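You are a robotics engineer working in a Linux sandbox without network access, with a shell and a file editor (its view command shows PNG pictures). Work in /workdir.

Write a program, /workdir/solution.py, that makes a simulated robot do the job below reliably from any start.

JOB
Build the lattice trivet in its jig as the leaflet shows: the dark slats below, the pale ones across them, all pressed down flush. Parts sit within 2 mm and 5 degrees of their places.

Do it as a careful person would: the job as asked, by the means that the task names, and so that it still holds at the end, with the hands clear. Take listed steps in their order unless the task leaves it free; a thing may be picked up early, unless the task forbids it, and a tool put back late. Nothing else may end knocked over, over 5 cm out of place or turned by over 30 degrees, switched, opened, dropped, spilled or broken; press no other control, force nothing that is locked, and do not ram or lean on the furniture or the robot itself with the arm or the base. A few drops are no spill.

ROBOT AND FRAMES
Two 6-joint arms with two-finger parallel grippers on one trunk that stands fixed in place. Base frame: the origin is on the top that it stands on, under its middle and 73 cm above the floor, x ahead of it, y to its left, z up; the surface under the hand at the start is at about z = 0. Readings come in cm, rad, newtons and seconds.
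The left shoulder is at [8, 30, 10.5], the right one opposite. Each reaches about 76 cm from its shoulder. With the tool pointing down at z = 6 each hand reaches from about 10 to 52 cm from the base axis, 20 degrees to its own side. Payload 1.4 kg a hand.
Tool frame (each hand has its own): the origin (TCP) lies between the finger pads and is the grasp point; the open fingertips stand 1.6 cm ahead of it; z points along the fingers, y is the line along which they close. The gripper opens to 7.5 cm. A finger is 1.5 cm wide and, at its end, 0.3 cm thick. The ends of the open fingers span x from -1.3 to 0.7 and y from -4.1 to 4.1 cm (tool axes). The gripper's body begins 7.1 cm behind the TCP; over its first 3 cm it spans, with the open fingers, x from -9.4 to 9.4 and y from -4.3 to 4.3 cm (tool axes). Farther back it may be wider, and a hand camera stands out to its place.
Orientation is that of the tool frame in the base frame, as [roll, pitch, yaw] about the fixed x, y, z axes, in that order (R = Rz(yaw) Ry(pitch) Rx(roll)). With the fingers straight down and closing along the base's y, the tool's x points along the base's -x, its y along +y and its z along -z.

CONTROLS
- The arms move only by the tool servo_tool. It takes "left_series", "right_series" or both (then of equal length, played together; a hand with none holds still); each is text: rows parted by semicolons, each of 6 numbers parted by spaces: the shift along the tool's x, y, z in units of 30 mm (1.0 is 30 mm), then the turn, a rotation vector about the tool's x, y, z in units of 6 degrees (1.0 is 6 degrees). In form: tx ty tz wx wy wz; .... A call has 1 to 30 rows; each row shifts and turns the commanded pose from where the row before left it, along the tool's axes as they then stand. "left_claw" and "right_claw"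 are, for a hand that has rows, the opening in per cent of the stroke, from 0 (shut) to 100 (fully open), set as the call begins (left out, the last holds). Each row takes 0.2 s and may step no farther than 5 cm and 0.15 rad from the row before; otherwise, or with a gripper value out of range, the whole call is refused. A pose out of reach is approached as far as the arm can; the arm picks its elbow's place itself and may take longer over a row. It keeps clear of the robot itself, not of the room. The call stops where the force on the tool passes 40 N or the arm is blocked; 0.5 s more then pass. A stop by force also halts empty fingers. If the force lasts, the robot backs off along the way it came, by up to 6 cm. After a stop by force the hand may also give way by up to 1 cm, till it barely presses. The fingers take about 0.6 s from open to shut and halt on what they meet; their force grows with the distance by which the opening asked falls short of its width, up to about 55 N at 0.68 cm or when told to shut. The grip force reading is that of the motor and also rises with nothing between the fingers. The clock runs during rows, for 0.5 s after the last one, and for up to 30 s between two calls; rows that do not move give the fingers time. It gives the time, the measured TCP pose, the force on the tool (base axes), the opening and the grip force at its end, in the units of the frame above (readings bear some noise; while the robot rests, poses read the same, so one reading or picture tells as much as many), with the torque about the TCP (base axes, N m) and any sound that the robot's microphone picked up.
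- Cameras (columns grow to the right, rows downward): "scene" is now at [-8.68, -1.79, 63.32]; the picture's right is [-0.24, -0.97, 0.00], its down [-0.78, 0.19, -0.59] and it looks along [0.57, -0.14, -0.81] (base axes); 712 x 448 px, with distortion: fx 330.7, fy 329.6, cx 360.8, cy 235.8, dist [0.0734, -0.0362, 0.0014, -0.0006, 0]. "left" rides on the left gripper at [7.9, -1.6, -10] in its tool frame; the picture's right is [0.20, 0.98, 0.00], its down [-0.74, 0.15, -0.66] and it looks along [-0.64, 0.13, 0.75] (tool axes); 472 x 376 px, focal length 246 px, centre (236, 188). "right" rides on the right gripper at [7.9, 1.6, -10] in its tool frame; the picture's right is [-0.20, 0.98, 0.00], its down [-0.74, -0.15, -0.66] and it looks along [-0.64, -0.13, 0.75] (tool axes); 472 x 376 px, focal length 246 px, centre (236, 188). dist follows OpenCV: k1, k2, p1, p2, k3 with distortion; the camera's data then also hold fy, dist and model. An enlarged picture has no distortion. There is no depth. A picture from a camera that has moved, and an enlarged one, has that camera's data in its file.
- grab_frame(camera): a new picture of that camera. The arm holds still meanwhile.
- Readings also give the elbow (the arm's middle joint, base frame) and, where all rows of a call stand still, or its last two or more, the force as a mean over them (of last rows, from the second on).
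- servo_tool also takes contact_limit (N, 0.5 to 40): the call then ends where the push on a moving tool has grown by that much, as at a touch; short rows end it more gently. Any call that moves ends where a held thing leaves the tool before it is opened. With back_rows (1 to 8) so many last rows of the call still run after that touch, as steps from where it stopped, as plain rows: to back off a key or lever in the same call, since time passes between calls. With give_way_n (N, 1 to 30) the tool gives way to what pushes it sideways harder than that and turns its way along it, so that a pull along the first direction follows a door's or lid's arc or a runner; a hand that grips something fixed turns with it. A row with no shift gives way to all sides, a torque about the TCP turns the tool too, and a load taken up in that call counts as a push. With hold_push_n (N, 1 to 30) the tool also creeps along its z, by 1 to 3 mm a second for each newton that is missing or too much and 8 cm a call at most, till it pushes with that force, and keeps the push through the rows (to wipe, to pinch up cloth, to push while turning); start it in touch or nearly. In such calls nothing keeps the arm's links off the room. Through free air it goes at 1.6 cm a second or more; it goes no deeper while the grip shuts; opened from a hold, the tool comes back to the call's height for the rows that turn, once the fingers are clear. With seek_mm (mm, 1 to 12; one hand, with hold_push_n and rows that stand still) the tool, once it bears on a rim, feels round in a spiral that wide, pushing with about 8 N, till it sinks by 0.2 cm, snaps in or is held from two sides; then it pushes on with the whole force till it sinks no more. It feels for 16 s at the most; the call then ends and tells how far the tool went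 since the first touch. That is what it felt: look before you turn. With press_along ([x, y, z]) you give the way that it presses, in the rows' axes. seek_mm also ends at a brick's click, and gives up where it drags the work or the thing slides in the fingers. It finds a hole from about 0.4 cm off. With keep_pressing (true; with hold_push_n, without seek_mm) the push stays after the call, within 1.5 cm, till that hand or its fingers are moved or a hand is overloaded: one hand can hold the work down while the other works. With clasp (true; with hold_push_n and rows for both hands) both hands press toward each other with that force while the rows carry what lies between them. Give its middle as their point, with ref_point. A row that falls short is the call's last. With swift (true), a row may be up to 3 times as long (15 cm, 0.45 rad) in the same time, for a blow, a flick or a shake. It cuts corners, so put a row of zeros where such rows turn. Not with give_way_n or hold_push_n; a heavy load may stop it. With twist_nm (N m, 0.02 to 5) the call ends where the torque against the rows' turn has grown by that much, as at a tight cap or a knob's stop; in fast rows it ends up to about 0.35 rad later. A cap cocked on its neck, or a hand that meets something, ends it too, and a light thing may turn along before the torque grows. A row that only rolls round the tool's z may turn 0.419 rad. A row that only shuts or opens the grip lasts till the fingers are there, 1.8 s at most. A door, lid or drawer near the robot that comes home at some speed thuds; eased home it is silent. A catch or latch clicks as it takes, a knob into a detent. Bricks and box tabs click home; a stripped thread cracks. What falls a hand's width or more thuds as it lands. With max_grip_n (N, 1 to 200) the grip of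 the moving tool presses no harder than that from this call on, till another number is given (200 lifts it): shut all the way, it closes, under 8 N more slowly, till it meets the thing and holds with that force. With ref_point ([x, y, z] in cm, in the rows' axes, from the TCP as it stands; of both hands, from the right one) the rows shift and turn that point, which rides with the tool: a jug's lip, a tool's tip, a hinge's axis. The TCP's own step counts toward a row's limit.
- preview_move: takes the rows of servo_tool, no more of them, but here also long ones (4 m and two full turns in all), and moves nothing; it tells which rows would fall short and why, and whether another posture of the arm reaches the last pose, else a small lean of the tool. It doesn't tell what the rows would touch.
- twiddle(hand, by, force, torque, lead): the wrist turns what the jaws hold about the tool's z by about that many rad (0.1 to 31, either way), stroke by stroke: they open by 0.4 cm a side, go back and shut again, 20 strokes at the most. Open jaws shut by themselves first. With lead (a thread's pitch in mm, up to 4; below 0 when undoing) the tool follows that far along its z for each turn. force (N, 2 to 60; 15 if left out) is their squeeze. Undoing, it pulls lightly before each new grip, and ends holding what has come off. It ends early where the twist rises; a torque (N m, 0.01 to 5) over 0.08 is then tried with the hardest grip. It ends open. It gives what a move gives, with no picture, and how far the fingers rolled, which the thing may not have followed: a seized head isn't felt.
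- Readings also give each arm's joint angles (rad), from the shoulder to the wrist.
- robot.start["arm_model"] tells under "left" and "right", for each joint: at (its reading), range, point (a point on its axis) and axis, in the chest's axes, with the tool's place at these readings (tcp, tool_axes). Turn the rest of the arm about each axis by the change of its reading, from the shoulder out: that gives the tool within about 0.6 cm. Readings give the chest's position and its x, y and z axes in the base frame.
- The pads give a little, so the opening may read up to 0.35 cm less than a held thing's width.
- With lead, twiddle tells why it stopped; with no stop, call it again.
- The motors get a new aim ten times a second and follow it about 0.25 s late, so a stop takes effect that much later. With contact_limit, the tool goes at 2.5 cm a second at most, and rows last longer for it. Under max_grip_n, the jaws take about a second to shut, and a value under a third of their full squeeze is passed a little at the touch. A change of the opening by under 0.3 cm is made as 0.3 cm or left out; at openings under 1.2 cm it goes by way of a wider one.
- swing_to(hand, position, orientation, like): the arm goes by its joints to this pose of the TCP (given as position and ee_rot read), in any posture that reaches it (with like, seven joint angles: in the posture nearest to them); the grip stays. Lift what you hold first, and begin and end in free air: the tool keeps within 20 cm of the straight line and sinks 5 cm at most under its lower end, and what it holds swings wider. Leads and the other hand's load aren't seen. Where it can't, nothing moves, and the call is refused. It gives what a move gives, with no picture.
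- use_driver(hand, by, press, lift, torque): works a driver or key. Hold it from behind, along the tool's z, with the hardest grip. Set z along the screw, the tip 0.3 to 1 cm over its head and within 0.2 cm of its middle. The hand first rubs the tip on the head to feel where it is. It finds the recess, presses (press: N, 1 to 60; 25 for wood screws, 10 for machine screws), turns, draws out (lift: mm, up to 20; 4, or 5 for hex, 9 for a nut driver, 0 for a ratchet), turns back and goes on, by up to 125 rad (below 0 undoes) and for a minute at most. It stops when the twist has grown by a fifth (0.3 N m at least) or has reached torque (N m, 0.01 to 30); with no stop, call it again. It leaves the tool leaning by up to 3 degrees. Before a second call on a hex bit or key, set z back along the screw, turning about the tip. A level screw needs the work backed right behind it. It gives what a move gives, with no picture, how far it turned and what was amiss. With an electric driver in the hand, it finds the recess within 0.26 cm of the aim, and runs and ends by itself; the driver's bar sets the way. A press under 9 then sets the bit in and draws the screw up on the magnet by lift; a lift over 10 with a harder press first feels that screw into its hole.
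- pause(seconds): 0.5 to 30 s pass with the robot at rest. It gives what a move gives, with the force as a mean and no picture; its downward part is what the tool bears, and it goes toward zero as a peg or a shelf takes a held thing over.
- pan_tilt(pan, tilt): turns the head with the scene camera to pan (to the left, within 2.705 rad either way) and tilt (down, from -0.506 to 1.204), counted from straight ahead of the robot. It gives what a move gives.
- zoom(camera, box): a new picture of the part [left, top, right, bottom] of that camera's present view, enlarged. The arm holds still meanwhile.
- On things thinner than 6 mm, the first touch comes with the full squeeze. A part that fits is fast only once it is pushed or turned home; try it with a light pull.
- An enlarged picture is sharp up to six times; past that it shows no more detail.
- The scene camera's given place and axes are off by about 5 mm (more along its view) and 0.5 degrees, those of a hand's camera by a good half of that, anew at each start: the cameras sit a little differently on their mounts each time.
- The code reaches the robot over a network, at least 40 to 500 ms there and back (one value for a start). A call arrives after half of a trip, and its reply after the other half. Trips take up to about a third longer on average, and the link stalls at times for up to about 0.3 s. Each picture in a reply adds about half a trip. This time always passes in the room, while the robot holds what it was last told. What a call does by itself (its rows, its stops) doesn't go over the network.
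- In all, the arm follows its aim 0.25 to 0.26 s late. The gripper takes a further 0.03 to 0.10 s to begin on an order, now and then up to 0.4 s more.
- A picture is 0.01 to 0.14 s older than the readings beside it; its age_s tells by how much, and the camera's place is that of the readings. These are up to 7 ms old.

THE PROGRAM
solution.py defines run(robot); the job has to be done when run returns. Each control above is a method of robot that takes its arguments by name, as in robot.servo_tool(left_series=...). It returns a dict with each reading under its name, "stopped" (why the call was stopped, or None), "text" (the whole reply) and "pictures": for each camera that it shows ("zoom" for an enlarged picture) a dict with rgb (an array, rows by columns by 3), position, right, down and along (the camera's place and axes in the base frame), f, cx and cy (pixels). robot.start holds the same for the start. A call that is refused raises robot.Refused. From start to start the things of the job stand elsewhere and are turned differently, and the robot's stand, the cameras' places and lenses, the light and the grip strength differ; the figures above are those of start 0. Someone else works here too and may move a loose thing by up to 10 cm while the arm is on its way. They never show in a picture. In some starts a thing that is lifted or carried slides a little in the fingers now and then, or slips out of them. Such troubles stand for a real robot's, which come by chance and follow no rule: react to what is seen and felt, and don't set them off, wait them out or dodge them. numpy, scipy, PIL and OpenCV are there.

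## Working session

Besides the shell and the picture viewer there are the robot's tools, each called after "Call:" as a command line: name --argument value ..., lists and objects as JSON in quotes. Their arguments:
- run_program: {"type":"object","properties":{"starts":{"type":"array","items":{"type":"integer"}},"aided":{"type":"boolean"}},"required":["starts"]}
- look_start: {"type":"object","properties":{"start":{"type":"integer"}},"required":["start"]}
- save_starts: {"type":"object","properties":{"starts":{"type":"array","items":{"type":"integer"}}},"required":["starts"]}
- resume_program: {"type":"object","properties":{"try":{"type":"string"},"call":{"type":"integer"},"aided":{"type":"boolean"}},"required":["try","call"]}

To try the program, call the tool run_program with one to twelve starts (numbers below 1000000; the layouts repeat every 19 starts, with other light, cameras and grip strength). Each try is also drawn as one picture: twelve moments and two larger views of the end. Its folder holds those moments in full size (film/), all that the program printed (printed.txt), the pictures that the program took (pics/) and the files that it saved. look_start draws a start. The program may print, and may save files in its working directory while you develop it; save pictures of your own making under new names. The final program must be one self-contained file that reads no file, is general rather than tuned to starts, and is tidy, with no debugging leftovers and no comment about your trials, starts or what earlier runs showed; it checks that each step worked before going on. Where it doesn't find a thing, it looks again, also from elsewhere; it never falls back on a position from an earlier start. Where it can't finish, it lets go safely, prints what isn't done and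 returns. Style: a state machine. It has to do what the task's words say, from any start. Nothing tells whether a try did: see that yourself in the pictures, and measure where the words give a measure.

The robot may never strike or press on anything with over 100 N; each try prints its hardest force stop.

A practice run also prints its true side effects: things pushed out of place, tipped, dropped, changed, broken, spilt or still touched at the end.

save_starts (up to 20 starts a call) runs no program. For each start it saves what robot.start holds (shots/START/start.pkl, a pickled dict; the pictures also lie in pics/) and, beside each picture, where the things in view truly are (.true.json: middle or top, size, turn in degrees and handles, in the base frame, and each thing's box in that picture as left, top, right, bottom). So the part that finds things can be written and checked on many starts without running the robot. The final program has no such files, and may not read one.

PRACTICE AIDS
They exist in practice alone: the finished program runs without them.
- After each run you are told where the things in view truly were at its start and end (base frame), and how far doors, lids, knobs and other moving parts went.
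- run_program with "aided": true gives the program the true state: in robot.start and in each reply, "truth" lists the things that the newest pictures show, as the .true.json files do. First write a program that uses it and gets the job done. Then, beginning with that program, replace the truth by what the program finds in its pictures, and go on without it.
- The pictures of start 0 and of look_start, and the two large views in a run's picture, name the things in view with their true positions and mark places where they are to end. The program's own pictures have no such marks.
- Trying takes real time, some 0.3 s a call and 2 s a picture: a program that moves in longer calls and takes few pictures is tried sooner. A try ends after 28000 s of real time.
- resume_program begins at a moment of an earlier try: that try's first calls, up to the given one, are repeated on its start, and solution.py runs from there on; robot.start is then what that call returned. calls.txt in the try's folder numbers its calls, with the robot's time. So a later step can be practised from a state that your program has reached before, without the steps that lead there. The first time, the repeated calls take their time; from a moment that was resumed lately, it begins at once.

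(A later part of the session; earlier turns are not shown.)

```bash
cd /workdir; ./build.sh final; awk 'length>120' solution.py; grep -n "dbg\|Rec(\|open(\|pickle" solution.py; cat src/20_vision.py src/30_survey.py | grep -v '  #D$'
```

```text
1768 solution.py
# -------------------------------------------------------------------- vision

Fit = namedtuple('Fit', 'pose quality count')
Outline = namedtuple('Outline', 'points pixels inward cues weights')
EDGE_SHIFT = 0.5


def colour_cues(rgb):
    """Brightness, redness and blueness: their differences do not depend on the exposure."""
    logs = np.log(np.maximum(rgb, 0) + 6)
    return logs @ np.float32([[0.2, 3, -1], [0.8, -4.8, 0], [0, 1.8, 1]])


class View:
    """A picture with its camera's pose, in which things are fitted by their edges."""

    def __init__(self, picture, camera):
        self.rgb = picture['rgb'].astype(np.float32)
        self.focal = picture['f']
        self.centre = np.array([picture['cx'], picture['cy']]) - 0.5
        self.camera = camera
        self.hidden = np.zeros(self.rgb.shape[:2], np.uint8)
        self.blurs, self.fields = {}, {}

    def project(self, points, T=np.eye(4)):
        X = apply(inv(self.camera) @ T, points)
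        return X[..., :2] / np.maximum(X[..., 2:], 0.5) * self.focal + self.centre

    def on_plane(self, pixels, z):
        rays = np.c_[(pixels - self.centre) / self.focal, np.ones(len(pixels))] @ self.camera[:3, :3].T
        return self.camera[:3, 3] + rays * ((z - self.camera[2, 3]) / rays[:, 2:])

    def shows(self, pixels):
        size = np.array(self.hidden.shape[::-1])
        ij = np.clip(pixels, 0, size - 1).astype(int)
        return ((pixels > 3) & (pixels < size - 4)).all(-1) & (self.hidden[ij[..., 1], ij[..., 0]] == 0)

    def hide(self, points, margin=3):
        """Leaves out of all fits what lies behind the hull of these points."""
        hull = cv2.convexHull(np.clip(self.project(points), -5000, 5000).round().astype(np.int32))
        cv2.fillConvexPoly(self.hidden, hull, 1)
        cv2.polylines(self.hidden, [hull], True, 1, 2 * margin)
        self.fields = {}

    def blurred(self, sigma):
        if sigma not in self.blurs:
            self.blurs[sigma] = cv2.GaussianBlur(self.rgb, (0, 0), sigma)
        return self.blurs[sigma]

    def field(self, sigma):
        """Smoothed directions in which the three colour cues rise."""
        if sigma not in self.fields:
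            cues = colour_cues(self.blurred(1.3))
            gx, gy = (cv2.Sobel(cues, cv2.CV_32F, *d, scale=1 / 8) for d in ((1, 0), (0, 1)))
            power = gx * gx + gy * gy
            gain = np.sqrt(power) / (power + np.float32([0.03, 0.07, 0.03]) ** 2)
            gain[self.hidden > 0] = 0
            self.fields[sigma] = [cv2.GaussianBlur(g * gain, (0, 0), sigma) for g in (gx, gy)]
        return self.fields[sigma]

    def outline(self, shape, T, others=()):
        """The visible edge points of a thing, and how the colour should change across each.

        A list of things in place of the shape is taken as one rigid whole.
        """
        if isinstance(shape, list):
            parts = [Thing(part.shape, T @ part.pose) for part in shape]
            lines = [self.outline(*part, without(parts, part) + list(others)) for part in parts]
            lines = [line._replace(points=apply(part.pose, line.points)) for line, part in zip(lines, shape)]
            return Outline(*map(np.concatenate, zip(*lines)))
        point, along, face_a, face_b, bevel, border = np.split(shape.edges, [3, 6, 9, 12, 13], 1)
        eye = apply(inv(T), self.camera[:3, 3])
        ray = unit(eye - point)
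        front_a, front_b = (ray * face_a).sum(1) > 0, (ray * face_b).sum(1) > 0
        crease = front_a & front_b
        up_a, up_b = face_a @ T[2, :3], face_b @ T[2, :3]
        first = np.where(crease, up_a >= up_b, front_a)[:, None]
        face, other = np.where(first, face_a, face_b), np.where(first, face_b, face_a)
        across = unit(np.cross(along, ray))
        lean = abs((across * face).sum(1)) - abs((across * other).sum(1))
        share = np.where(crease, border[:, 0] if shape.look == 'pale' else 0.5, lean < 0)[:, None]
        point = point - bevel * (share * face + (1 - share) * other)
        pixels = self.project(point, T)
        keep = (front_a | front_b) & self.shows(pixels)
        inner = shape.boxes + [[0.1], [-0.1]]
        keep &= ~crosses(point, eye, inner)
        for thing in others:
            M = inv(thing.pose) @ T
            keep &= ~crosses(apply(M, point + 0.3 * ray), apply(M, eye), thing.shape.boxes + [[-0.1], [0.1]])
        point, pixels, face, other, along, ray = (a[keep] for a in (point, pixels, face, other, along, ray))
        tangent = unit(self.project(point + 0.01 * along, T) - pixels)
        inward = np.c_[-tangent[:, 1], tangent[:, 0]]
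        inward *= np.sign((inward * (self.project(point - 0.01 * other, T) - pixels)).sum(1))[:, None]
        top = face @ T[2, :3] > 0.7
        free = ~crease[keep] & ~crosses(point, point - 30 * ray, inner)
        cues, weights = np.zeros((len(point), 3), np.float32), np.ones(len(point))
        if shape.look == 'dark':
            cues[free, 1], cues[top & ~free, 0] = 1, 1
            weights[~free] = 0.4
        elif shape.look == 'pale':
            cues[top, 0] = 1
            weights[~top] = 0.5
        else:
            cues[:] = {'jig': (1, 0, 0), 'leaflet': (1, 0, 0), 'board': (0, 0, 1), 'finger': (-1, 0, 0)}[shape.look]
        return Outline(point, pixels, inward, cues, weights)

    def edges_near(self, line, radius):
        """For each outline point, the offset of the likeliest edge in the picture and its merit."""
        sigma = 0.7 if radius < 5 else 1.4
        step, span = 0.7 * sigma, 4
        count = int(2.5 * radius / step) + span
        offsets = np.arange(-count, count + 1) * step
        xy = (line.pixels[:, None] + offsets[:, None] * line.inward[:, None]).astype(np.float32)
        rgb = cv2.remap(self.blurred(sigma), xy, None, cv2.INTER_CUBIC, borderMode=cv2.BORDER_REPLICATE)
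        cues = colour_cues(rgb)
        change = cues[:, 2 * span:] - cues[:, :-2 * span]
        contrast = np.where(line.cues.any(1)[:, None], (change * line.cues[:, None]).sum(2), abs(change).max(2))
        contrast = np.maximum(contrast, 0) ** 2
        slope = np.linalg.norm(rgb[:, 2:] - rgb[:, :-2], axis=2)[:, span - 2:2 - span]
        a, b, c = slope[:, :-2], slope[:, 1:-1], slope[:, 2:]
        merit = ((b >= a) & (b > c)) * contrast / (contrast + 0.12 ** 2) * b / (b + 5)
        found = offsets[span:-span] + step * 0.5 * (a - c) / np.minimum(a - 2 * b + c, -1e-6)
        best = np.arange(len(rgb)), (merit * np.exp(-0.5 * (found / radius) ** 2)).argmax(1)
        return found[best] * (merit[best] > 0), merit[best]

    def jacobian(self, line, T):
        """How far the outline points move across their edges with a small motion of the thing."""
        M = inv(self.camera) @ T
        X = apply(M, line.points)
        g = np.c_[line.inward, -(line.inward * X[:, :2]).sum(1) / X[:, 2]] * self.focal / X[:, 2:] @ M[:3, :3]
        return np.c_[g, np.cross(line.points, g)]

    def search(self, shape, guesses, shifts, others=(), sigma=2.5, keep=3):
        """The best few of the guessed poses, each tried with all the shifts (base frame)."""
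        gx, gy = self.field(sigma)
        found = []
        for T in guesses:
            line = self.outline(shape, T, others)
            signed = line.cues.any(1).sum() >= 10
            use = line.cues.any(1) | ~signed
            if use.sum() < 10:
                continue
            pixels = self.project(apply(T, line.points[use]) + shifts[:, None]).astype(np.float32)
            normals = (line.inward * line.weights[:, None])[use].T.astype(np.float32)[..., None]
            rise = sum(cv2.remap(g, pixels, None, cv2.INTER_NEAREST) * n for g, n in zip((gx, gy), normals))
            score = (rise * line.cues[use]).sum((1, 2)) if signed else abs(rise).max(2).sum(1)
            for _ in range(keep):
                k = score.argmax()
                found.append((score[k] / np.sqrt(use.sum()), pose(shifts[k]) @ T))
                score[np.linalg.norm(shifts - shifts[k], axis=1) < 0.8] = -np.inf
        return [T for _, T in sorted(found, key=lambda f: -f[0])[:keep]]

    def refine(self, shape, T, spread, others=(), radii=(6, 4, 3, 2, 1.5, 1), prior=None):
        """Fits a thing's pose; spread tells how far it may lie from the prior, in its own axes.

        Blur shifts all edges of one sort alike; these shifts are fitted along with the pose.
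        """
        prior = T if prior is None else prior
        stiffness = np.diag(1 / np.square(np.r_[spread, [EDGE_SHIFT] * 4]))
        for radius in radii:
            line = self.outline(shape, T, others)
            if len(line.points) < 10:
                return Fit(T, 0, 0)
            offsets, merit = self.edges_near(line, radius)
            J = np.c_[self.jacobian(line, T), line.cues, ~line.cues.any(1)]
            pull, d = np.r_[to_vector(inv(T) @ prior), np.zeros(4)], np.zeros(10)
            for _ in range(5):
                w = line.weights * merit / (1 + (2 * (offsets - J @ d) / radius) ** 2) ** 2
                d = np.linalg.solve(J.T @ (J * w[:, None]) + stiffness, J.T @ (w * offsets) + stiffness @ pull)
            T = T @ from_vector(d[:6])
        match = merit * np.exp(-0.5 * (offsets - J @ d) ** 2)
        return Fit(T, np.average(match, weights=line.weights), line.weights.sum())

    def across_view(self, reach, step):
        """A grid of shifts at right angles to the line of sight."""
        return grid(self.camera[:3, 0], reach, self.camera[:3, 1], reach, step)


def grid(axis_a, reach_a, axis_b, reach_b, step):
    a, b = np.meshgrid(*(np.arange(-(r // step), r // step + 1) * step for r in (reach_a, reach_b)))
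    return a.reshape(-1, 1) * axis_a + b.reshape(-1, 1) * axis_b


def best_fit(fits):
    return max(fits, key=lambda fit: fit.quality * np.sqrt(fit.count), default=Fit(None, 0, 0))


def simplest_fit(*groups):
    """The best fit of the first group, unless one of a later, bolder group is clearly better."""
    return max(((fit.quality - 0.04 * k, fit) for k, fits in enumerate(groups) for fit in fits), key=lambda f: f[0])[1]


def camera_pose(picture):
    U, _, V = np.linalg.svd(np.c_[picture['right'], picture['down'], picture['along']])
    return pose(picture['position'], U @ V)


# ------------------------------------------------------- finding the things

CELL = 0.25
AREA = (6, 70, -66, 70)
ROLLS = np.arange(4) * np.pi / 2
BAR_LEVEL = 2.5
GOOD_JIG, GOOD_HELD, GOOD_SLAT, SURE_SLAT = 0.4, 0.35, 0.45, 0.65
FLUSH_BY_HEAD, FLUSH_BY_HAND = 0.28, 0.4


def stitch(tiles, camera, focal=900):
    """One view from several enlargements of the same camera, with their exposures matched."""
    spans = np.array([(np.array([(0, 0), t['rgb'].shape[1::-1]]) - (t['cx'], t['cy'])) * focal / t['f'] for t in tiles])
    low, size = spans[:, 0].min(0), np.ptp(spans.reshape(-1, 2), axis=0).astype(int)
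    total, weight = np.zeros((size[1], size[0], 3), np.float32), np.zeros((size[1], size[0]), np.float32)
    for tile, span in zip(tiles, spans):
        scale = focal / tile['f']
        warp = np.c_[np.eye(2) * scale, span[0] - low + (scale - 1) / 2]
        rgb = cv2.warpAffine(tile['rgb'].astype(np.float32), warp, size, flags=cv2.INTER_CUBIC)
        insets = (np.minimum(np.arange(n), np.arange(n)[::-1]) for n in tile['rgb'].shape[:2])
        fade = np.outer(*(np.clip(inset - 3, 0, 40) for inset in insets))
        share = cv2.warpAffine(fade.astype(np.float32), warp, size)
        both = (share > 1) & (weight > 1)
        if both.any():
            rgb *= np.median((total[both].sum(1) / weight[both] + 1) / (rgb[both].sum(1) + 1))
        total += rgb * share[..., None]
        weight += share
    view = View({'rgb': total / np.maximum(weight, 1e-3)[..., None], 'f': focal, 'cx': -low[0], 'cy': -low[1]}, camera)
    view.hidden = cv2.dilate((weight < 1).astype(np.uint8), np.ones((7, 7)))
    return view


def from_above(view, z):
    """Colour cues of the work area as if seen from above, with the mask of what the view shows."""
    x, y = np.meshgrid(np.arange(*AREA[:2], CELL), np.arange(*AREA[2:], CELL))
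    pixels = view.project(np.dstack([x, y, np.full_like(x, z)])).astype(np.float32)
    return colour_cues(cv2.remap(view.blurred(0.7), pixels, None, cv2.INTER_LINEAR)), view.shows(pixels)


def cell_place(column, row, z):
    return np.array([AREA[0] + column * CELL, AREA[2] + row * CELL, z])


def colour_at(view, points):
    pixels = view.project(points)
    column, row = pixels[view.shows(pixels)].round().astype(int).T
    return np.median(colour_cues(view.blurred(0.7)[row, column]), axis=0) if len(row) else np.full(3, np.nan)


def jig_colour(view, jig):
    line = view.outline(JIG, jig)
    rim_points = line.points[(abs(line.points[:, :2]) > (12.9, 10.4)).any(1)]
    return colour_at(view, apply(jig, rim_points * 0.94))


def fit_jig(view, guess, reach, turns=(0,), seated=(), others=(), spread=(2, 2, 2, 0.1, 0.1, 0.1), keep=4):
    """Fits the jig, together with the slats that sit in it, near a guessed pose."""
    whole, turned = assembly(seated), [guess @ turn('z', a) for a in turns]
    guesses = view.search(whole, turned, view.across_view(reach, 0.25), others, keep=keep)
    return best_fit(view.refine(whole, T, spread, others, radii=(8, 6, 4, 3, 2, 1.5, 1, 1)) for T in guesses)


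def best_of_aliases(view, fit, seated=(), others=()):
    """The jig's pattern also fits a pitch off: this tries the neighbouring poses as well."""
    guesses = [] if fit.pose is None else [fit.pose @ pose(way * PITCH) for way in (EX, -EX, EY, -EY)]
    return best_fit([fit] + [fit_jig(view, T, 1, seated=seated, others=others, keep=1) for T in guesses])


def find_jig(view, seated=(), last=None):
    """The jig is the one large yellowish thing in the work area."""
    cues, shown = from_above(view, JIG_TOP)
    cues -= np.median(cues[shown], axis=0)
    yellow = shown & (cues[..., 2] < -0.12) & (cues[..., 1] < 0.15)
    mass = cv2.GaussianBlur(yellow.astype(np.float32), (0, 0), 6 / CELL)
    fit = fit_jig(view, pose(cell_place(*cv2.minMaxLoc(mass)[3], JIG_TOP)), 6, np.arange(0, 180, 4) * DEG, seated)
    unmoved = [] if last is None else [fit_jig(view, last, 1, seated=seated, keep=1)]
    return best_fit([best_of_aliases(view, fit, seated)] + unmoved)


def find_boards(view, jig):
    cues, shown = from_above(view, BOARD_TOP)
    blue = shown & (cues[..., 2] > jig_colour(view, jig)[2] + 0.5)
    blue = cv2.morphologyEx(blue.astype(np.uint8), cv2.MORPH_OPEN, np.ones((3, 3)))
    mass = cv2.GaussianBlur(blue.astype(np.float32), (0, 0), 8 / CELL)
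    boards, others = [], [Thing(JIG, jig)]
    for _ in range(3):
        cell = cv2.minMaxLoc(mass)[3]
        cv2.circle(mass, cell, int(22 / CELL), 0, -1)
        guesses = [pose(cell_place(*cell, BOARD_TOP), rot('z', a)) for a in np.arange(0, 180, 3) * DEG]
        fit = best_fit(view.refine(BOARD, T, [2, 2, 0.02, 0.002, 0.002, 0.1], others)
                       for T in view.search(BOARD, guesses, grid(EX, 7, EY, 7, 0.4), others))
        if fit.quality > 0.4 and all(np.linalg.norm(fit.pose[:3, 3] - b.pose[:3, 3]) > 20 for b in boards):
            boards.append(fit)
    return [Thing(BOARD, fit.pose) for fit in sorted(boards, key=lambda f: -f.quality * f.count)[:2]]


def find_leaflet(view, jig, things):
    """The leaflet stands somewhere behind the jig, which may hide a part of it."""
    fits = []
    for behind in np.arange(13, 38, 4):
        guesses = [pose([jig[0, 3] + behind, jig[1, 3], 0], rot('z', a) @ rot('y', -LEAFLET_SLOPE))
                   for a in np.arange(-8, 9, 2) * DEG]
        fits += [view.refine(LEAFLET, T, [1, 1, 1, 0.05, 0.05, 0.05], things)
                 for T in view.search(LEAFLET, guesses, grid(EX, 2.1, EY, 16, 0.4), things, keep=2)]
    fit = best_fit(fits)
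    return [Thing(LEAFLET, fit.pose)] if fit.quality > 0.55 else []


def ground_under(points, things):
    """Height of what lies at each of the points: the table or one of the things."""
    z = np.zeros(len(points))
    for thing in things:
        M = inv(thing.pose)
        start, down = apply(M, points * [1, 1, 0])[:, None], M[:3, 2] + 1e-9
        a, b = (thing.shape.boxes[:, 0] - start) / down, (thing.shape.boxes[:, 1] - start) / down
        bottom, top = np.minimum(a, b).max(2), np.maximum(a, b).min(2)
        z = np.maximum(z, np.where(bottom < top, top, 0).max(1))
    return z


def rest_poses(kind, centre, yaw, roll, things):
    """How a slat may come to rest on the things: level, or tipped over an edge."""
    s = np.linspace(-kind.length / 2, kind.length / 2, 41)
    z = ground_under(centre + s[:, None] * rot('z', yaw)[:, 0], things)
    slopes = np.tan(np.r_[0, np.arange(-35, 35.1, 0.5) * DEG])
    heights = (z - slopes[:, None] * s).max(1)
    picks = {np.argmin(heights + slopes * off + 1e-6 * abs(slopes)) for off in (-0.7, 0.7)}
    half = (HIGH if abs(np.cos(roll)) > 0.5 else THICK) / 2
    return [pose([*centre[:2], heights[k] + half], rot('z', yaw) @ rot('y', -np.arctan(slopes[k])) @ rot('x', roll))
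            for k in picks]


def slat_map(cues, look, reference):
    """High where the colour is that of a slat; the reference is the jig's colour in the same camera."""
    light, red, blue = np.moveaxis(cues - reference, -1, 0)
    if look == 'dark':
        return np.clip(red, 0, 0.6) - 0.3 * np.maximum(abs(blue + 0.2) - 0.4, 0)
    return light - np.maximum(red - 0.05, 0) - 1.5 * np.maximum(abs(blue - 0.35) - 0.15, 0)


def bar_scores(view, kind, reference):
    """For each cell of the work area, how much it looks like the middle of such a slat, and at which heading."""
    cues, shown = from_above(view, BAR_LEVEL)
    image = slat_map(cues, kind.look, reference).astype(np.float32)
    half, side, size = round(kind.length / 2 / CELL), round(2.2 / CELL), int(np.hypot(*image.shape))
    best, angles = np.zeros(image.shape, np.float32), np.zeros(image.shape)
    image[~shown] = np.median(image[shown]) if shown.any() else 0
    ground = cv2.medianBlur(np.clip(image * 80 + 160, 0, 255).astype(np.uint8), 49) / np.float32(80) - 2
    image = np.maximum(image, ground)
    for angle in range(0, 180, 3):
        warp = cv2.getRotationMatrix2D((image.shape[1] / 2, image.shape[0] / 2), angle, 1)
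        warp[:, 2] += (size - np.array(image.shape[::-1])) / 2
        strip = cv2.blur(cv2.warpAffine(image, warp, (size, size), borderMode=cv2.BORDER_REPLICATE), (9, 4))
        ridge = strip - np.maximum(np.roll(strip, side, 0), np.roll(strip, -side, 0))
        ridge /= abs(ridge) + 0.4
        beyond = np.maximum(np.roll(ridge, half + 6, 1), np.roll(ridge, -half - 6, 1))
        score = cv2.blur(ridge, (2 * half - 3, 1)) - 0.15 * np.maximum(beyond, 0)
        score = cv2.warpAffine(score, warp, image.shape[::-1], flags=cv2.WARP_INVERSE_MAP | cv2.INTER_LINEAR)
        angles[score > best] = angle * DEG
        best = np.maximum(best, score)
    return best * shown, angles


def strike_out(scores, view, slat):
    ends = view.on_plane(view.project(np.outer([-0.5, 0.5], EX * slat.shape.length), slat.pose), BAR_LEVEL)
    cells = ((ends[:, :2] - AREA[::2]) / CELL).round().astype(int)
    cv2.line(scores, *map(tuple, cells.tolist()), 0, round(3.4 / CELL))


def has_slat_colour(view, kind, T, reference):
    teeth = kind.boxes[1:, :, 0].mean(1)[:, None] + np.linspace(-0.6, 0.6, 5)
    points = apply(T, teeth.reshape(-1, 1) * EX) + EZ * (abs(T[2, 1]) * THICK + abs(T[2, 2]) * HIGH) / 2
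    light, red, blue = colour_at(view, points) - reference
    return red > 0.25 and blue > -0.7 if kind.look == 'dark' else red < 0.15 and 0.1 < blue < 0.75 and light > -0.5


def fit_bar(view, kind, place, yaw, things):
    """The best fit of a slat, in any of its four attitudes, to a bar seen at this place."""
    guesses, fits = [], []
    for level in (0, BOARD_TOP, JIG_TOP, JIG_TOP + SEAT + HIGH / 2):
        for roll in ROLLS:
            half = (HIGH if abs(np.cos(roll)) > 0.5 else THICK) / 2
            centre = view.on_plane(view.project(place[None]), level + half * (1 if kind.look == 'dark' else 1.8))[0]
            guesses += [(roll, T) for T in rest_poses(kind, centre, yaw, roll, things)
                        if abs(T[2, 3] - half - level) < 1.2]
    way = rot('z', yaw)
    shifts = grid(way[:, 0], 2.4, way[:, 1], 1.2, 0.2)
    for roll in ROLLS:
        tried = [T @ pose(R=T[:3, :3].T @ rot('z', a * DEG) @ T[:3, :3])
                 for r, T in guesses if r == roll for a in (-6, -3, 0, 3, 6)]
        for T in view.search(kind, tried, shifts, things, sigma=1.8, keep=2):
            fits.append((view.refine(kind, T, rest_spread(T, 0.4, 0.05), things, radii=(3, 2, 1.5)), roll))
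    settled = []
    for fit, roll in sorted(fits, key=lambda f: -f[0].quality * np.sqrt(f[0].count))[:3]:
        pixel = view.project(fit.pose[None, :3, 3])
        for dz in (-0.6, 0, 0.6):
            centre = view.on_plane(pixel, fit.pose[2, 3] + dz)[0]
            for T in rest_poses(kind, centre, heading(fit.pose), roll, things):
                T[:3, 3] = view.on_plane(pixel, T[2, 3])[0]
                if not any(abs(T - S).max() < 0.01 for S in settled):
                    settled.append(T)
    settled += [T @ turn('x', a * DEG) for T in settled if abs(T[2, 0]) > 0.01 for a in (-12, 12)]
    return best_fit(view.refine(kind, T, rest_spread(T, 0.08, 0.01), things, radii=(4, 3, 2, 1.5, 1)) for T in settled)


def rest_spread(T, height, tilt):
    """The spread for fitting a slat that is free to slide and turn, but hardly to rise or tilt."""
    roll = 0.1 if abs(T[2, 0]) > 0.01 else tilt
    return [1, 1, height, roll, tilt, 0.1] if abs(T[2, 2]) > 0.7 else [1, height, 1, roll, 0.1, tilt]


def overlap(a, b):
    """The share of slat a that runs along slat b."""
    s = np.linspace(-0.5, 0.5, 21)[:, None] * a.shape.length * EX
    return (box_distance(apply(inv(b.pose) @ a.pose, s), b.shape.boxes) < 0.8).mean()


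def find_slats(view, wanted, reference, things):
    """Finds the wanted slats (a list of kinds, the long ones first) besides the known things."""
    fits, known = [], [t for t in things if isinstance(t.shape, Slat)]
    for thing in things:
        if thing.shape is LEAFLET:
            view.hide(apply(thing.pose, [(0, -21, 0), (0, 21, 0), (31, 21, 0), (31, -21, 0)]))
    for kind in dict.fromkeys(wanted):
        scores, angles = bar_scores(view, kind, reference)
        for slat in known + [slat for fit, slat in fits if fit.quality > SURE_SLAT]:
            strike_out(scores, view, slat)
        for _ in range(wanted.count(kind) + 6):
            sure = sum(slat.shape is kind and fit.quality > SURE_SLAT for fit, slat in fits)
            if scores.max() < 0.06 or sure >= wanted.count(kind):
                break
            cell = cv2.minMaxLoc(scores)[3]
            place, yaw = cell_place(*cell, BAR_LEVEL), angles[cell[::-1]]
            cv2.ellipse(scores, cell, (round(4 / CELL), round(1.5 / CELL)), yaw / DEG, 0, 360, 0, -1)
            fit = fit_bar(view, kind, place, yaw, things)
            if fit.quality > GOOD_SLAT and has_slat_colour(view, kind, fit.pose, reference):
                slat = Thing(kind, fit.pose)
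                if all(overlap(slat, other) < 0.4 or fit.quality > f.quality for f, other in fits):
                    fits = [(f, o) for f, o in fits if o.shape is not kind or overlap(slat, o) < 0.4] + [(fit, slat)]
                if fit.quality > SURE_SLAT:
                    strike_out(scores, view, slat)
    found = []
    for _, slat in sorted(fits, key=lambda f: -f[0].quality * f[0].count ** 0.3):
        spare = wanted.count(slat.shape) - sum(t.shape is slat.shape for t in found)
        if spare and all(overlap(slat, t) < 0.4 for t in found + known):
            found.append(slat)
    return found


def fit_lying(view, slat, things):
    """Fits a slat near the place where it was last seen to lie."""
    kind, T = slat
    guesses = [pose(T[:3, 3], rot('z', a * DEG) @ T[:3, :3]) for a in (-3, 0, 3)]
    guesses = view.search(kind, guesses, grid(T[:3, 0], 10, rot('z', heading(T)) @ EY, 1.5, 0.15), things, keep=4)
    fits = [view.refine(kind, G, rest_spread(G, 0.3, 0.03), things) for G in [T] + guesses]
    return simplest_fit(fits[:1], [best_fit(fits)])


def fit_held(view, slat, tool):
    """Fits the slat in a hand: it may have slid and turned between the pads, but stays parallel to them."""
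    kind, T = slat
    axes = abs(T[:3, :3].T @ tool[:3, :3])
    firm = np.r_[axes @ [0.5, 0.05, 0.05], axes @ [0.01, 0.004, 0.008]]
    free = np.r_[axes @ [0.5, 0.05, 0.6], axes @ [0.01, 0.08, 0.008]]
    slid = view.search(kind, [T], grid(T[:3, 0], kind.length / 2, EZ, 0, 0.1))
    turned = [tool @ turn('y', a * DEG) @ inv(tool) @ T for a in range(-24, 25, 6)]
    turned = view.search(kind, turned, grid(tool[:3, 0], 4.5, tool[:3, 2], 1.2, 0.15))

    def fits(guesses, spread):
        return [view.refine(kind, G @ pose(EX * step), spread) for G in guesses for step in (-0.25, 0, 0.25)]

    unmoved = fits([T], firm)
    best = best_fit(unmoved)
    least = 0.87 * best.count if best.quality > 0.5 else 0  # a turn must not win just by hiding edges
    return simplest_fit(unmoved, fits(slid, firm), [fit for fit in fits(turned, free) if fit.count >= least])


def fit_slot(view, slot, jig, others):
    """Fits a slat by its upper edges: either it sits in its slot, or it is caught higher up."""
    shape, T = slot.kind.upper_part, jig @ slot.pose

    def refined(guess, play):
        return view.refine(shape, guess, [play, play, 0.4, 0.02, 0.02, 0.01], others, radii=(4, 3, 2, 1.5, 1))

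    def is_possible(fit):
        """A slat that is shifted along its slot has to ride on what catches it."""
        offsets = end_offsets(slot.kind, fit.pose, T)
        return abs(offsets[0, 0]) < 0.25 or offsets[:, 2].max() > slot.catch - 0.35

    raised = view.search(shape, [T], grid(T[:3, 0], 0.4, EZ, 1, 0.1) + (0.7 + slot.catch) * EZ, others)
    return simplest_fit([refined(T, 0.04)], [fit for fit in (refined(G, 0.1) for G in raised) if is_possible(fit)])


def end_offsets(kind, T, place):
    """How far the ends of a slat at T lie from those of one at the place: along, across and above."""
    ends = np.outer([-0.5, 0.5], EX * kind.length)
    return apply(inv(place) @ T, ends) - ends


def is_seated(fit, slot, jig, limit):
    """Whether a slat sits flush. One that seems to lie too deep is in truth shifted toward the camera."""
    if fit.quality < GOOD_SLAT:
        return False
    offsets = end_offsets(slot.kind, fit.pose, jig @ slot.pose)
    heights = offsets[:, 2]
    return heights.mean() < 0.22 and max(1.4 * abs(offsets[:, :2]).max(), abs(heights).max(), np.ptp(heights)) < limit


class Head:
    """The scene camera; its pose is corrected once, by the jig standing level on the table."""

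    PANS = (0.05, 0.45, -0.35)

    def __init__(self, robot):
        self.robot, self.correction = robot, None

    def look(self, pan):
        """A sharp view of the work area, put together from enlargements."""
        self.robot.pan_tilt(pan=pan, tilt=0.97)
        picture = self.robot.grab_frame(camera='scene')['pictures']['scene']
        whole, tiles = View(picture, camera_pose(picture)), []
        for xs, ys in itertools.product(((8, 36), (32, 62)), ((-62, -18), (-22, 24), (20, 66))):
            pixels = whole.project(list(itertools.product(xs, ys, (0, 5))))
            box = np.clip([pixels.min(0), pixels.max(0)], 0, whole.hidden.shape[::-1]).astype(int)
            if np.ptp(box, axis=0).min() > 40:
                tiles.append(self.robot.zoom(camera='scene', box=box.ravel().tolist())['pictures']['zoom'])
        return stitch(tiles, camera_pose(tiles[0]) @ (pose() if self.correction is None else self.correction))

    def level(self, view, seen, last):
        """Returns the jig's pose, given how it was seen and where it last stood, and corrects the view by it."""
        if last is None:
            true = levelled(seen, JIG_TOP)
            self.correction = inv(view.camera) @ true @ inv(seen) @ view.camera
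        else:
            seen = seen if seen[:3, 0] @ last[:3, 0] > 0 else seen @ HALF_TURN
            true = levelled(pose(view.on_plane(view.project(seen[None, :3, 3]), JIG_TOP)[0], seen[:3, :3]), JIG_TOP)
            if np.linalg.norm(to_vector(inv(last) @ true) * [1, 1, 1, 30, 30, 30]) < 0.7:
                true = last
        view.camera = true @ inv(seen) @ view.camera
        return true
```

```bash
cd /workdir; cat src/50_plan.py | grep -v '  #D$'; python3 -m pyflakes solution.py 2>&1 | head
```

```text
# ------------------------------------------------------------------ planning

Pick = namedtuple('Pick', 'cost arm slat grip opening')
Push = namedtuple('Push', 'arm slat touch shift')
Handover = namedtuple('Handover', 'place grip')
LEANS = np.array([-20, -12, -5, 3, 10, 17, 24, 31]) * DEG
LEAST_IN_VIEW = 2.5
RELEASE, RECEIVE, STAND_OFF, RUN_UP = 2.8, 3.6, 5.5, 1.0


def quarter_turns(up):
    """By how many quarter turns a slat is rolled from the way it sits in the trivet, given 'up' in its axes."""
    return int(np.round(np.arctan2(up[1], up[2]) / (np.pi / 2))) % 4


def attitude(T):
    return quarter_turns(T[2, :3])


def width(quarter):
    return HIGH if quarter % 2 else THICK


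def grip_pose(quarter, along, way, lean, depth):
    """The tool's pose in the slat's frame, for a grip from above on a slat in this attitude."""
    off_centre = depth * (np.tan(39 * DEG - lean) - np.tan(lean)) / 2
    tip = [along - way * off_centre, 0, width(quarter + 1) / 2 - depth + 0.55 * abs(np.sin(lean))]
    at_tip = pose(tip, rot('z', np.pi * (way < 0)) @ rot('y', -lean)) @ DOWN
    return turn('x', -quarter * np.pi / 2) @ at_tip @ pose(-EZ * TIP)


def length_in_view(kind, grip):
    """How far the slat stands out of the fingers on the side of the hand camera."""
    return kind.length / 2 - np.sign(grip[0, 0]) * (grip[0, 3] + grip[0, 2] * TIP)


def grips(kind, quarter, depths=None):
    """Grips on the teeth of a slat, the best first, with their costs; the hand camera should see the slat's end."""
    depths = depths or ((0.9, 0.7) if quarter % 2 else (1.2, 1.0, 0.8))
    found = []
    for along, way, lean, depth in itertools.product(kind.boxes[1:, :, 0].mean(1), (1, -1), LEANS, depths):
        grip = grip_pose(quarter, along, way, lean, depth)
        in_view = length_in_view(kind, grip)
        cost = 0.12 * abs(along) + 1.5 * abs(lean) + 4 * max(lean - 0.2, 0) + 2 * (depths[0] - depth)
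        found.append((cost + 4 * (in_view < LEAST_IN_VIEW) + 1.5 * (kind.look == 'pale' and in_view > 6.5), grip))
    return sorted(found, key=lambda f: f[0])


def stance_cost(arm, T, things, gap, least=0.15):
    """How awkward it is for the arm to come straight down to this pose; infinite if it cannot."""
    q = arm.joints_for(T)
    margin = arm.margin(q)
    if margin < 0.2 * least or arm.margin(arm.joints_for(pose(EZ * 3) @ T)) < 0.2 * least:
        return np.inf
    clear = arm.clearance(q, things, gap)
    if clear < least:
        return np.inf
    reach = np.hypot(T[0, 3] - 6, T[1, 3] - 30 * arm.side)
    return 10 * max(0.15 - margin, 0) + 4 * max(0.5 - clear, 0) + 0.6 * abs(q[4] - np.pi / 2) + 0.03 * reach


def pick_ups(arm, slat, things):
    """The ways in which the arm can take hold of the slat where it lies."""
    quarter = attitude(slat.pose)
    for cost, grip in grips(slat.shape, quarter):
        for play in (1.5, 0.8):
            stance = stance_cost(arm, slat.pose @ grip, things, width(quarter) + play)
            if stance < np.inf:
                yield Pick(cost + stance + 1.5 - play, arm, slat, grip, width(quarter) + play)
                break


def best_seat(arm, grip, slots, jig, things, least=0.15):
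    """The cost, slot and pose in the jig's frame with which the arm sets a slat best that it holds by this grip."""
    seats = [(stance_cost(arm, jig @ place @ grip, things, RELEASE, least), slot, place)
             for slot in slots if length_in_view(slot.kind, grip) > LEAST_IN_VIEW
             for place in (slot.pose, slot.pose @ HALF_TURN)]
    return min(seats, key=lambda seat: seat[0], default=(np.inf, None, None))


def seating_grips(arm, slots, jig, things):
    """The grips with which the arm can set a slat into one of the slots, the best first."""
    costs = [(cost + best_seat(arm, grip, slots, jig, things)[0], grip)
             for cost, grip in grips(slots[0].kind, 0, (1.2,))]
    return sorted((c for c in costs if c[0] < np.inf), key=lambda c: c[0])


def cheapest(options, further_cost):
    """The option whose own cost (its first item) and further cost are least together, or None."""
    best, least = None, np.inf
    for option in sorted(options, key=lambda o: o[0]):
        if option[0] >= least:
            break
        total = option[0] + further_cost(option)
        if total < least:
            best, least = option, total
    return best


def free_places(kind, quarter, things):
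    """Poses in which a slat can be put down on level ground with room around it."""
    x, y = np.meshgrid(np.arange(-10, 70, 0.5), np.arange(-60, 60, 0.5), indexing='ij')
    ground = ground_under(np.c_[x.ravel(), y.ravel(), 0 * x.ravel()], things + FIXTURES).reshape(x.shape)
    footprint = grid(EX, kind.length / 2 + 1.5, EY, 2.6, 0.65)
    for cx, cy, yaw in itertools.product(range(15, 46, 3), range(-33, 34, 3), np.arange(0, 360, 20) * DEG):
        T = pose([cx, cy, 0], rot('z', yaw))
        i, j = ((apply(T, footprint)[:, :2] + [10, 60]) * 2).round().astype(int).T
        low, high = ground[i, j].min(), ground[i, j].max()
        if high - low < 0.1 and high < BOARD_TOP + 0.1:
            yield pose(EZ * (low + width(quarter + 1) / 2)) @ T @ turn('x', quarter * np.pi / 2)


def plan_lay(arm, things, next_grips=()):
    """Where the arm puts its slat down, so that one of the next grips (cost, arm, grip), if any, can take it up."""
    grip, quarter = inv(arm.load.pose), arm.quarter
    places = [(stance_cost(arm, T @ grip, things, width(quarter) + 1.5, 0.1), T)
              for T in free_places(arm.load.shape, quarter, things)]

    def taking_up(place):
        return min((cost + stance_cost(taker, place[1] @ way @ other, things, RELEASE, 0.35)
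                    for cost, taker, other in next_grips for way in (pose(), HALF_TURN)), default=0)

    best = cheapest(places, taking_up)


def plan_handover(giver, held, taker, options, things, random):
    """Where the giver holds out its slat (held is its pose in the hand), and by which of the grips it is taken."""
    grip, gap = inv(held.pose), width(quarter_turns(-held.pose[2, :3]))
    corners = np.array(list(itertools.product((-9.4, 9.9), (-4.3, 4.3), (-7, -11.5))))

    def hands_fit(other):
        lift, hands = pose(EZ * 50), ((grip, gap + 1.6), (other, RECEIVE))
        return all(distance_from([Thing(hand_shape(a_gap), lift @ a)], apply(lift @ b, hand_points(b_gap))) > 0.9
                   for (a, a_gap), (b, b_gap) in (hands, hands[::-1]))

    def stances(place, other):
        return [(arm, place @ T @ pose(-EZ * back))
                for arm, T in ((giver, grip), (taker, other)) for back in (0, STAND_OFF + 1)]

    def strain(place, other):
        parts = [(abs(place[:3, 3] - [31, 0, 12]) - [8, 10, 1]) * [0.005, 0.005, 0.012]]
        for arm, T in stances(place, other):
            parts += [0.25 - arm.margins(arm.solve(T)), (10 - apply(T, corners)[:, 2]) * 0.05]
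        return np.maximum(np.concatenate(parts), 0)

    def is_free(place, other):
        in_the_way = giver.as_things(giver.joints_for(place @ grip), gap)
        postures = [(arm, arm.joints_for(T)) for arm, T in stances(place, other)]
        return (all(arm.margin(q) > 0.07 and arm.clearance(q, things, OPEN) > 2.9 for arm, q in postures)
                and giver.clearance(postures[0][1], things, gap, held) > 2.9
                and taker.clearance(postures[2][1], in_the_way, RECEIVE) > 0.8
                and taker.clearance(postures[3][1], in_the_way, OPEN) > 0.8)

    found = []
    for cost, other in itertools.islice((o for o in options if hands_fit(o[1])), 12):
        if found and cost > min(f[0] for f in found) - 0.5:
            break
        starts = [pose([32, 0, 17], R) for R in Rotation.random(120, random_state=random).as_matrix()]
        for start in sorted(starts, key=lambda place: np.linalg.norm(strain(place, other)))[:3]:
            best = least_squares(lambda d: strain(start @ from_vector(d), other), np.zeros(6),
                                 x_scale=[20, 20, 20, 1, 1, 1], max_nfev=25)
            place = start @ from_vector(best.x)
            if is_free(place, other):
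                found.append((cost + 5 * np.linalg.norm(best.fun), Handover(place, other)))
    return min(found, key=lambda f: f[0], default=(0, None))[1]


def push_touches(arms, slat, way, length, things):
    """The tool poses, with costs and arms, from which shut fingertips can push a slat so far along the way."""
    points = apply(slat.pose, slat_points(slat.shape))
    tip = slat.pose[:3, 3] + way[:, 0] * (((points - slat.pose[:3, 3]) @ way[:, 0]).min() - RUN_UP)
    ground = ground_under(tip + np.linspace(-0.5, RUN_UP - 0.3, 5)[:, None] * way[:, 0], things).max()
    if ground > points[:, 2].max() - 0.25:
        return
    tip[2] = max(points[:, 2].min() + 0.45, ground - 0.2)
    clear_of_ground = pose(EZ * max(ground + 0.6 - tip[2], 0))
    for arm, side, lean, tilt in itertools.product(arms, (90, -90), LEANS[1::2], np.array([-15, 0, 15]) * DEG):
        T = pose(tip, way @ rot('y', tilt) @ rot('z', side * DEG) @ rot('y', -lean)) @ DOWN @ pose(-EZ * TIP)
        cost = max(stance_cost(arm, pose(way[:, 0] * k * (length + RUN_UP)) @ clear_of_ground @ T, things, 0.2)
                   for k in (0, 0.5, 1))
        yield cost + 1.5 * np.hypot(lean, tilt), arm, T


def plan_push(arms, slat, things):
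    """How a slat can be pushed, by its side or its end, to where there is room to grip it."""
    points = apply(slat.pose, slat_points(slat.shape)) + EZ * 0.3
    room = min(distance_from(things, points), 0.2) - 0.15
    for length, angle in itertools.product((2.5, 4, 6, 9, 13, 18), np.array([90, 270, 180, 0]) * DEG):
        way = rot('z', heading(slat.pose) + angle)
        shift = way[:, 0] * length
        moved = Thing(slat.shape, pose(shift) @ slat.pose)
        if (all(distance_from(things, points + k * shift) > room for k in np.linspace(0, 1, 9))
                and any(next(pick_ups(arm, moved, things), None) for arm in arms)):
            best = cheapest(push_touches(arms, slat, way, length, things), lambda touch: 0)
            if best:
                return Push(best[1], slat, inv(slat.pose) @ best[2], shift)
    return None


def search_postures(arm, things):
    """Postures from which the hand camera looks over the table on its side."""
    for azimuth, out in itertools.product(np.arange(-60, 91, 30) * DEG, (20, 34)):
        R = rot('z', -arm.side * azimuth)
        q = arm.joints_for(pose([6, 30 * arm.side, 14] + out * R[:, 0], R @ rot('y', -10 * DEG)) @ DOWN)
        if arm.margin(q) > 0.02 and arm.clearance(q, things, OPEN) >= 3:
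            yield q


def calibration_postures(arm, jig, things, count=5):
    """Postures that look at the jig and differ from one another as much as they can."""
    out = jig[:2, 3] - [6, 30 * arm.side]
    postures = []
    for lean, tilt, spin, back in itertools.product((0, 15, 30, 40), (-20, 0, 20), (-90, -45, 0, 45, 90), (11, 14)):
        T = (pose(jig[:3, 3], rot('z', np.arctan2(out[1], out[0])) @ rot('y', -lean * DEG) @ rot('x', tilt * DEG))
             @ turn('z', spin * DEG) @ DOWN @ pose([-2, 0, -back]))
        q = arm.joints_for(T)
        if arm.margin(q) > 0.05 and apply(T, hand_points(OPEN))[:, 2].min() > 9 and arm.clearance(q, things, OPEN) >= 3:
            postures.append((q, T[2, 2] + abs(spin) / 200))
    if not postures:
        raise Trouble('the jig is out of reach of the %s arm' % arm.name)
    chosen = [min(postures, key=lambda p: p[1])[0]]
    while len(chosen) < count:
        chosen.append(max((q for q, _ in postures), key=lambda q: min(
            np.linalg.norm((q - c) * [2, 2, 1, 1, 1, 0.4]) for c in chosen)))
    return chosen[:1] + sorted(chosen[1:], key=lambda q: q[5])
python3.13: No module named pyflakes
```

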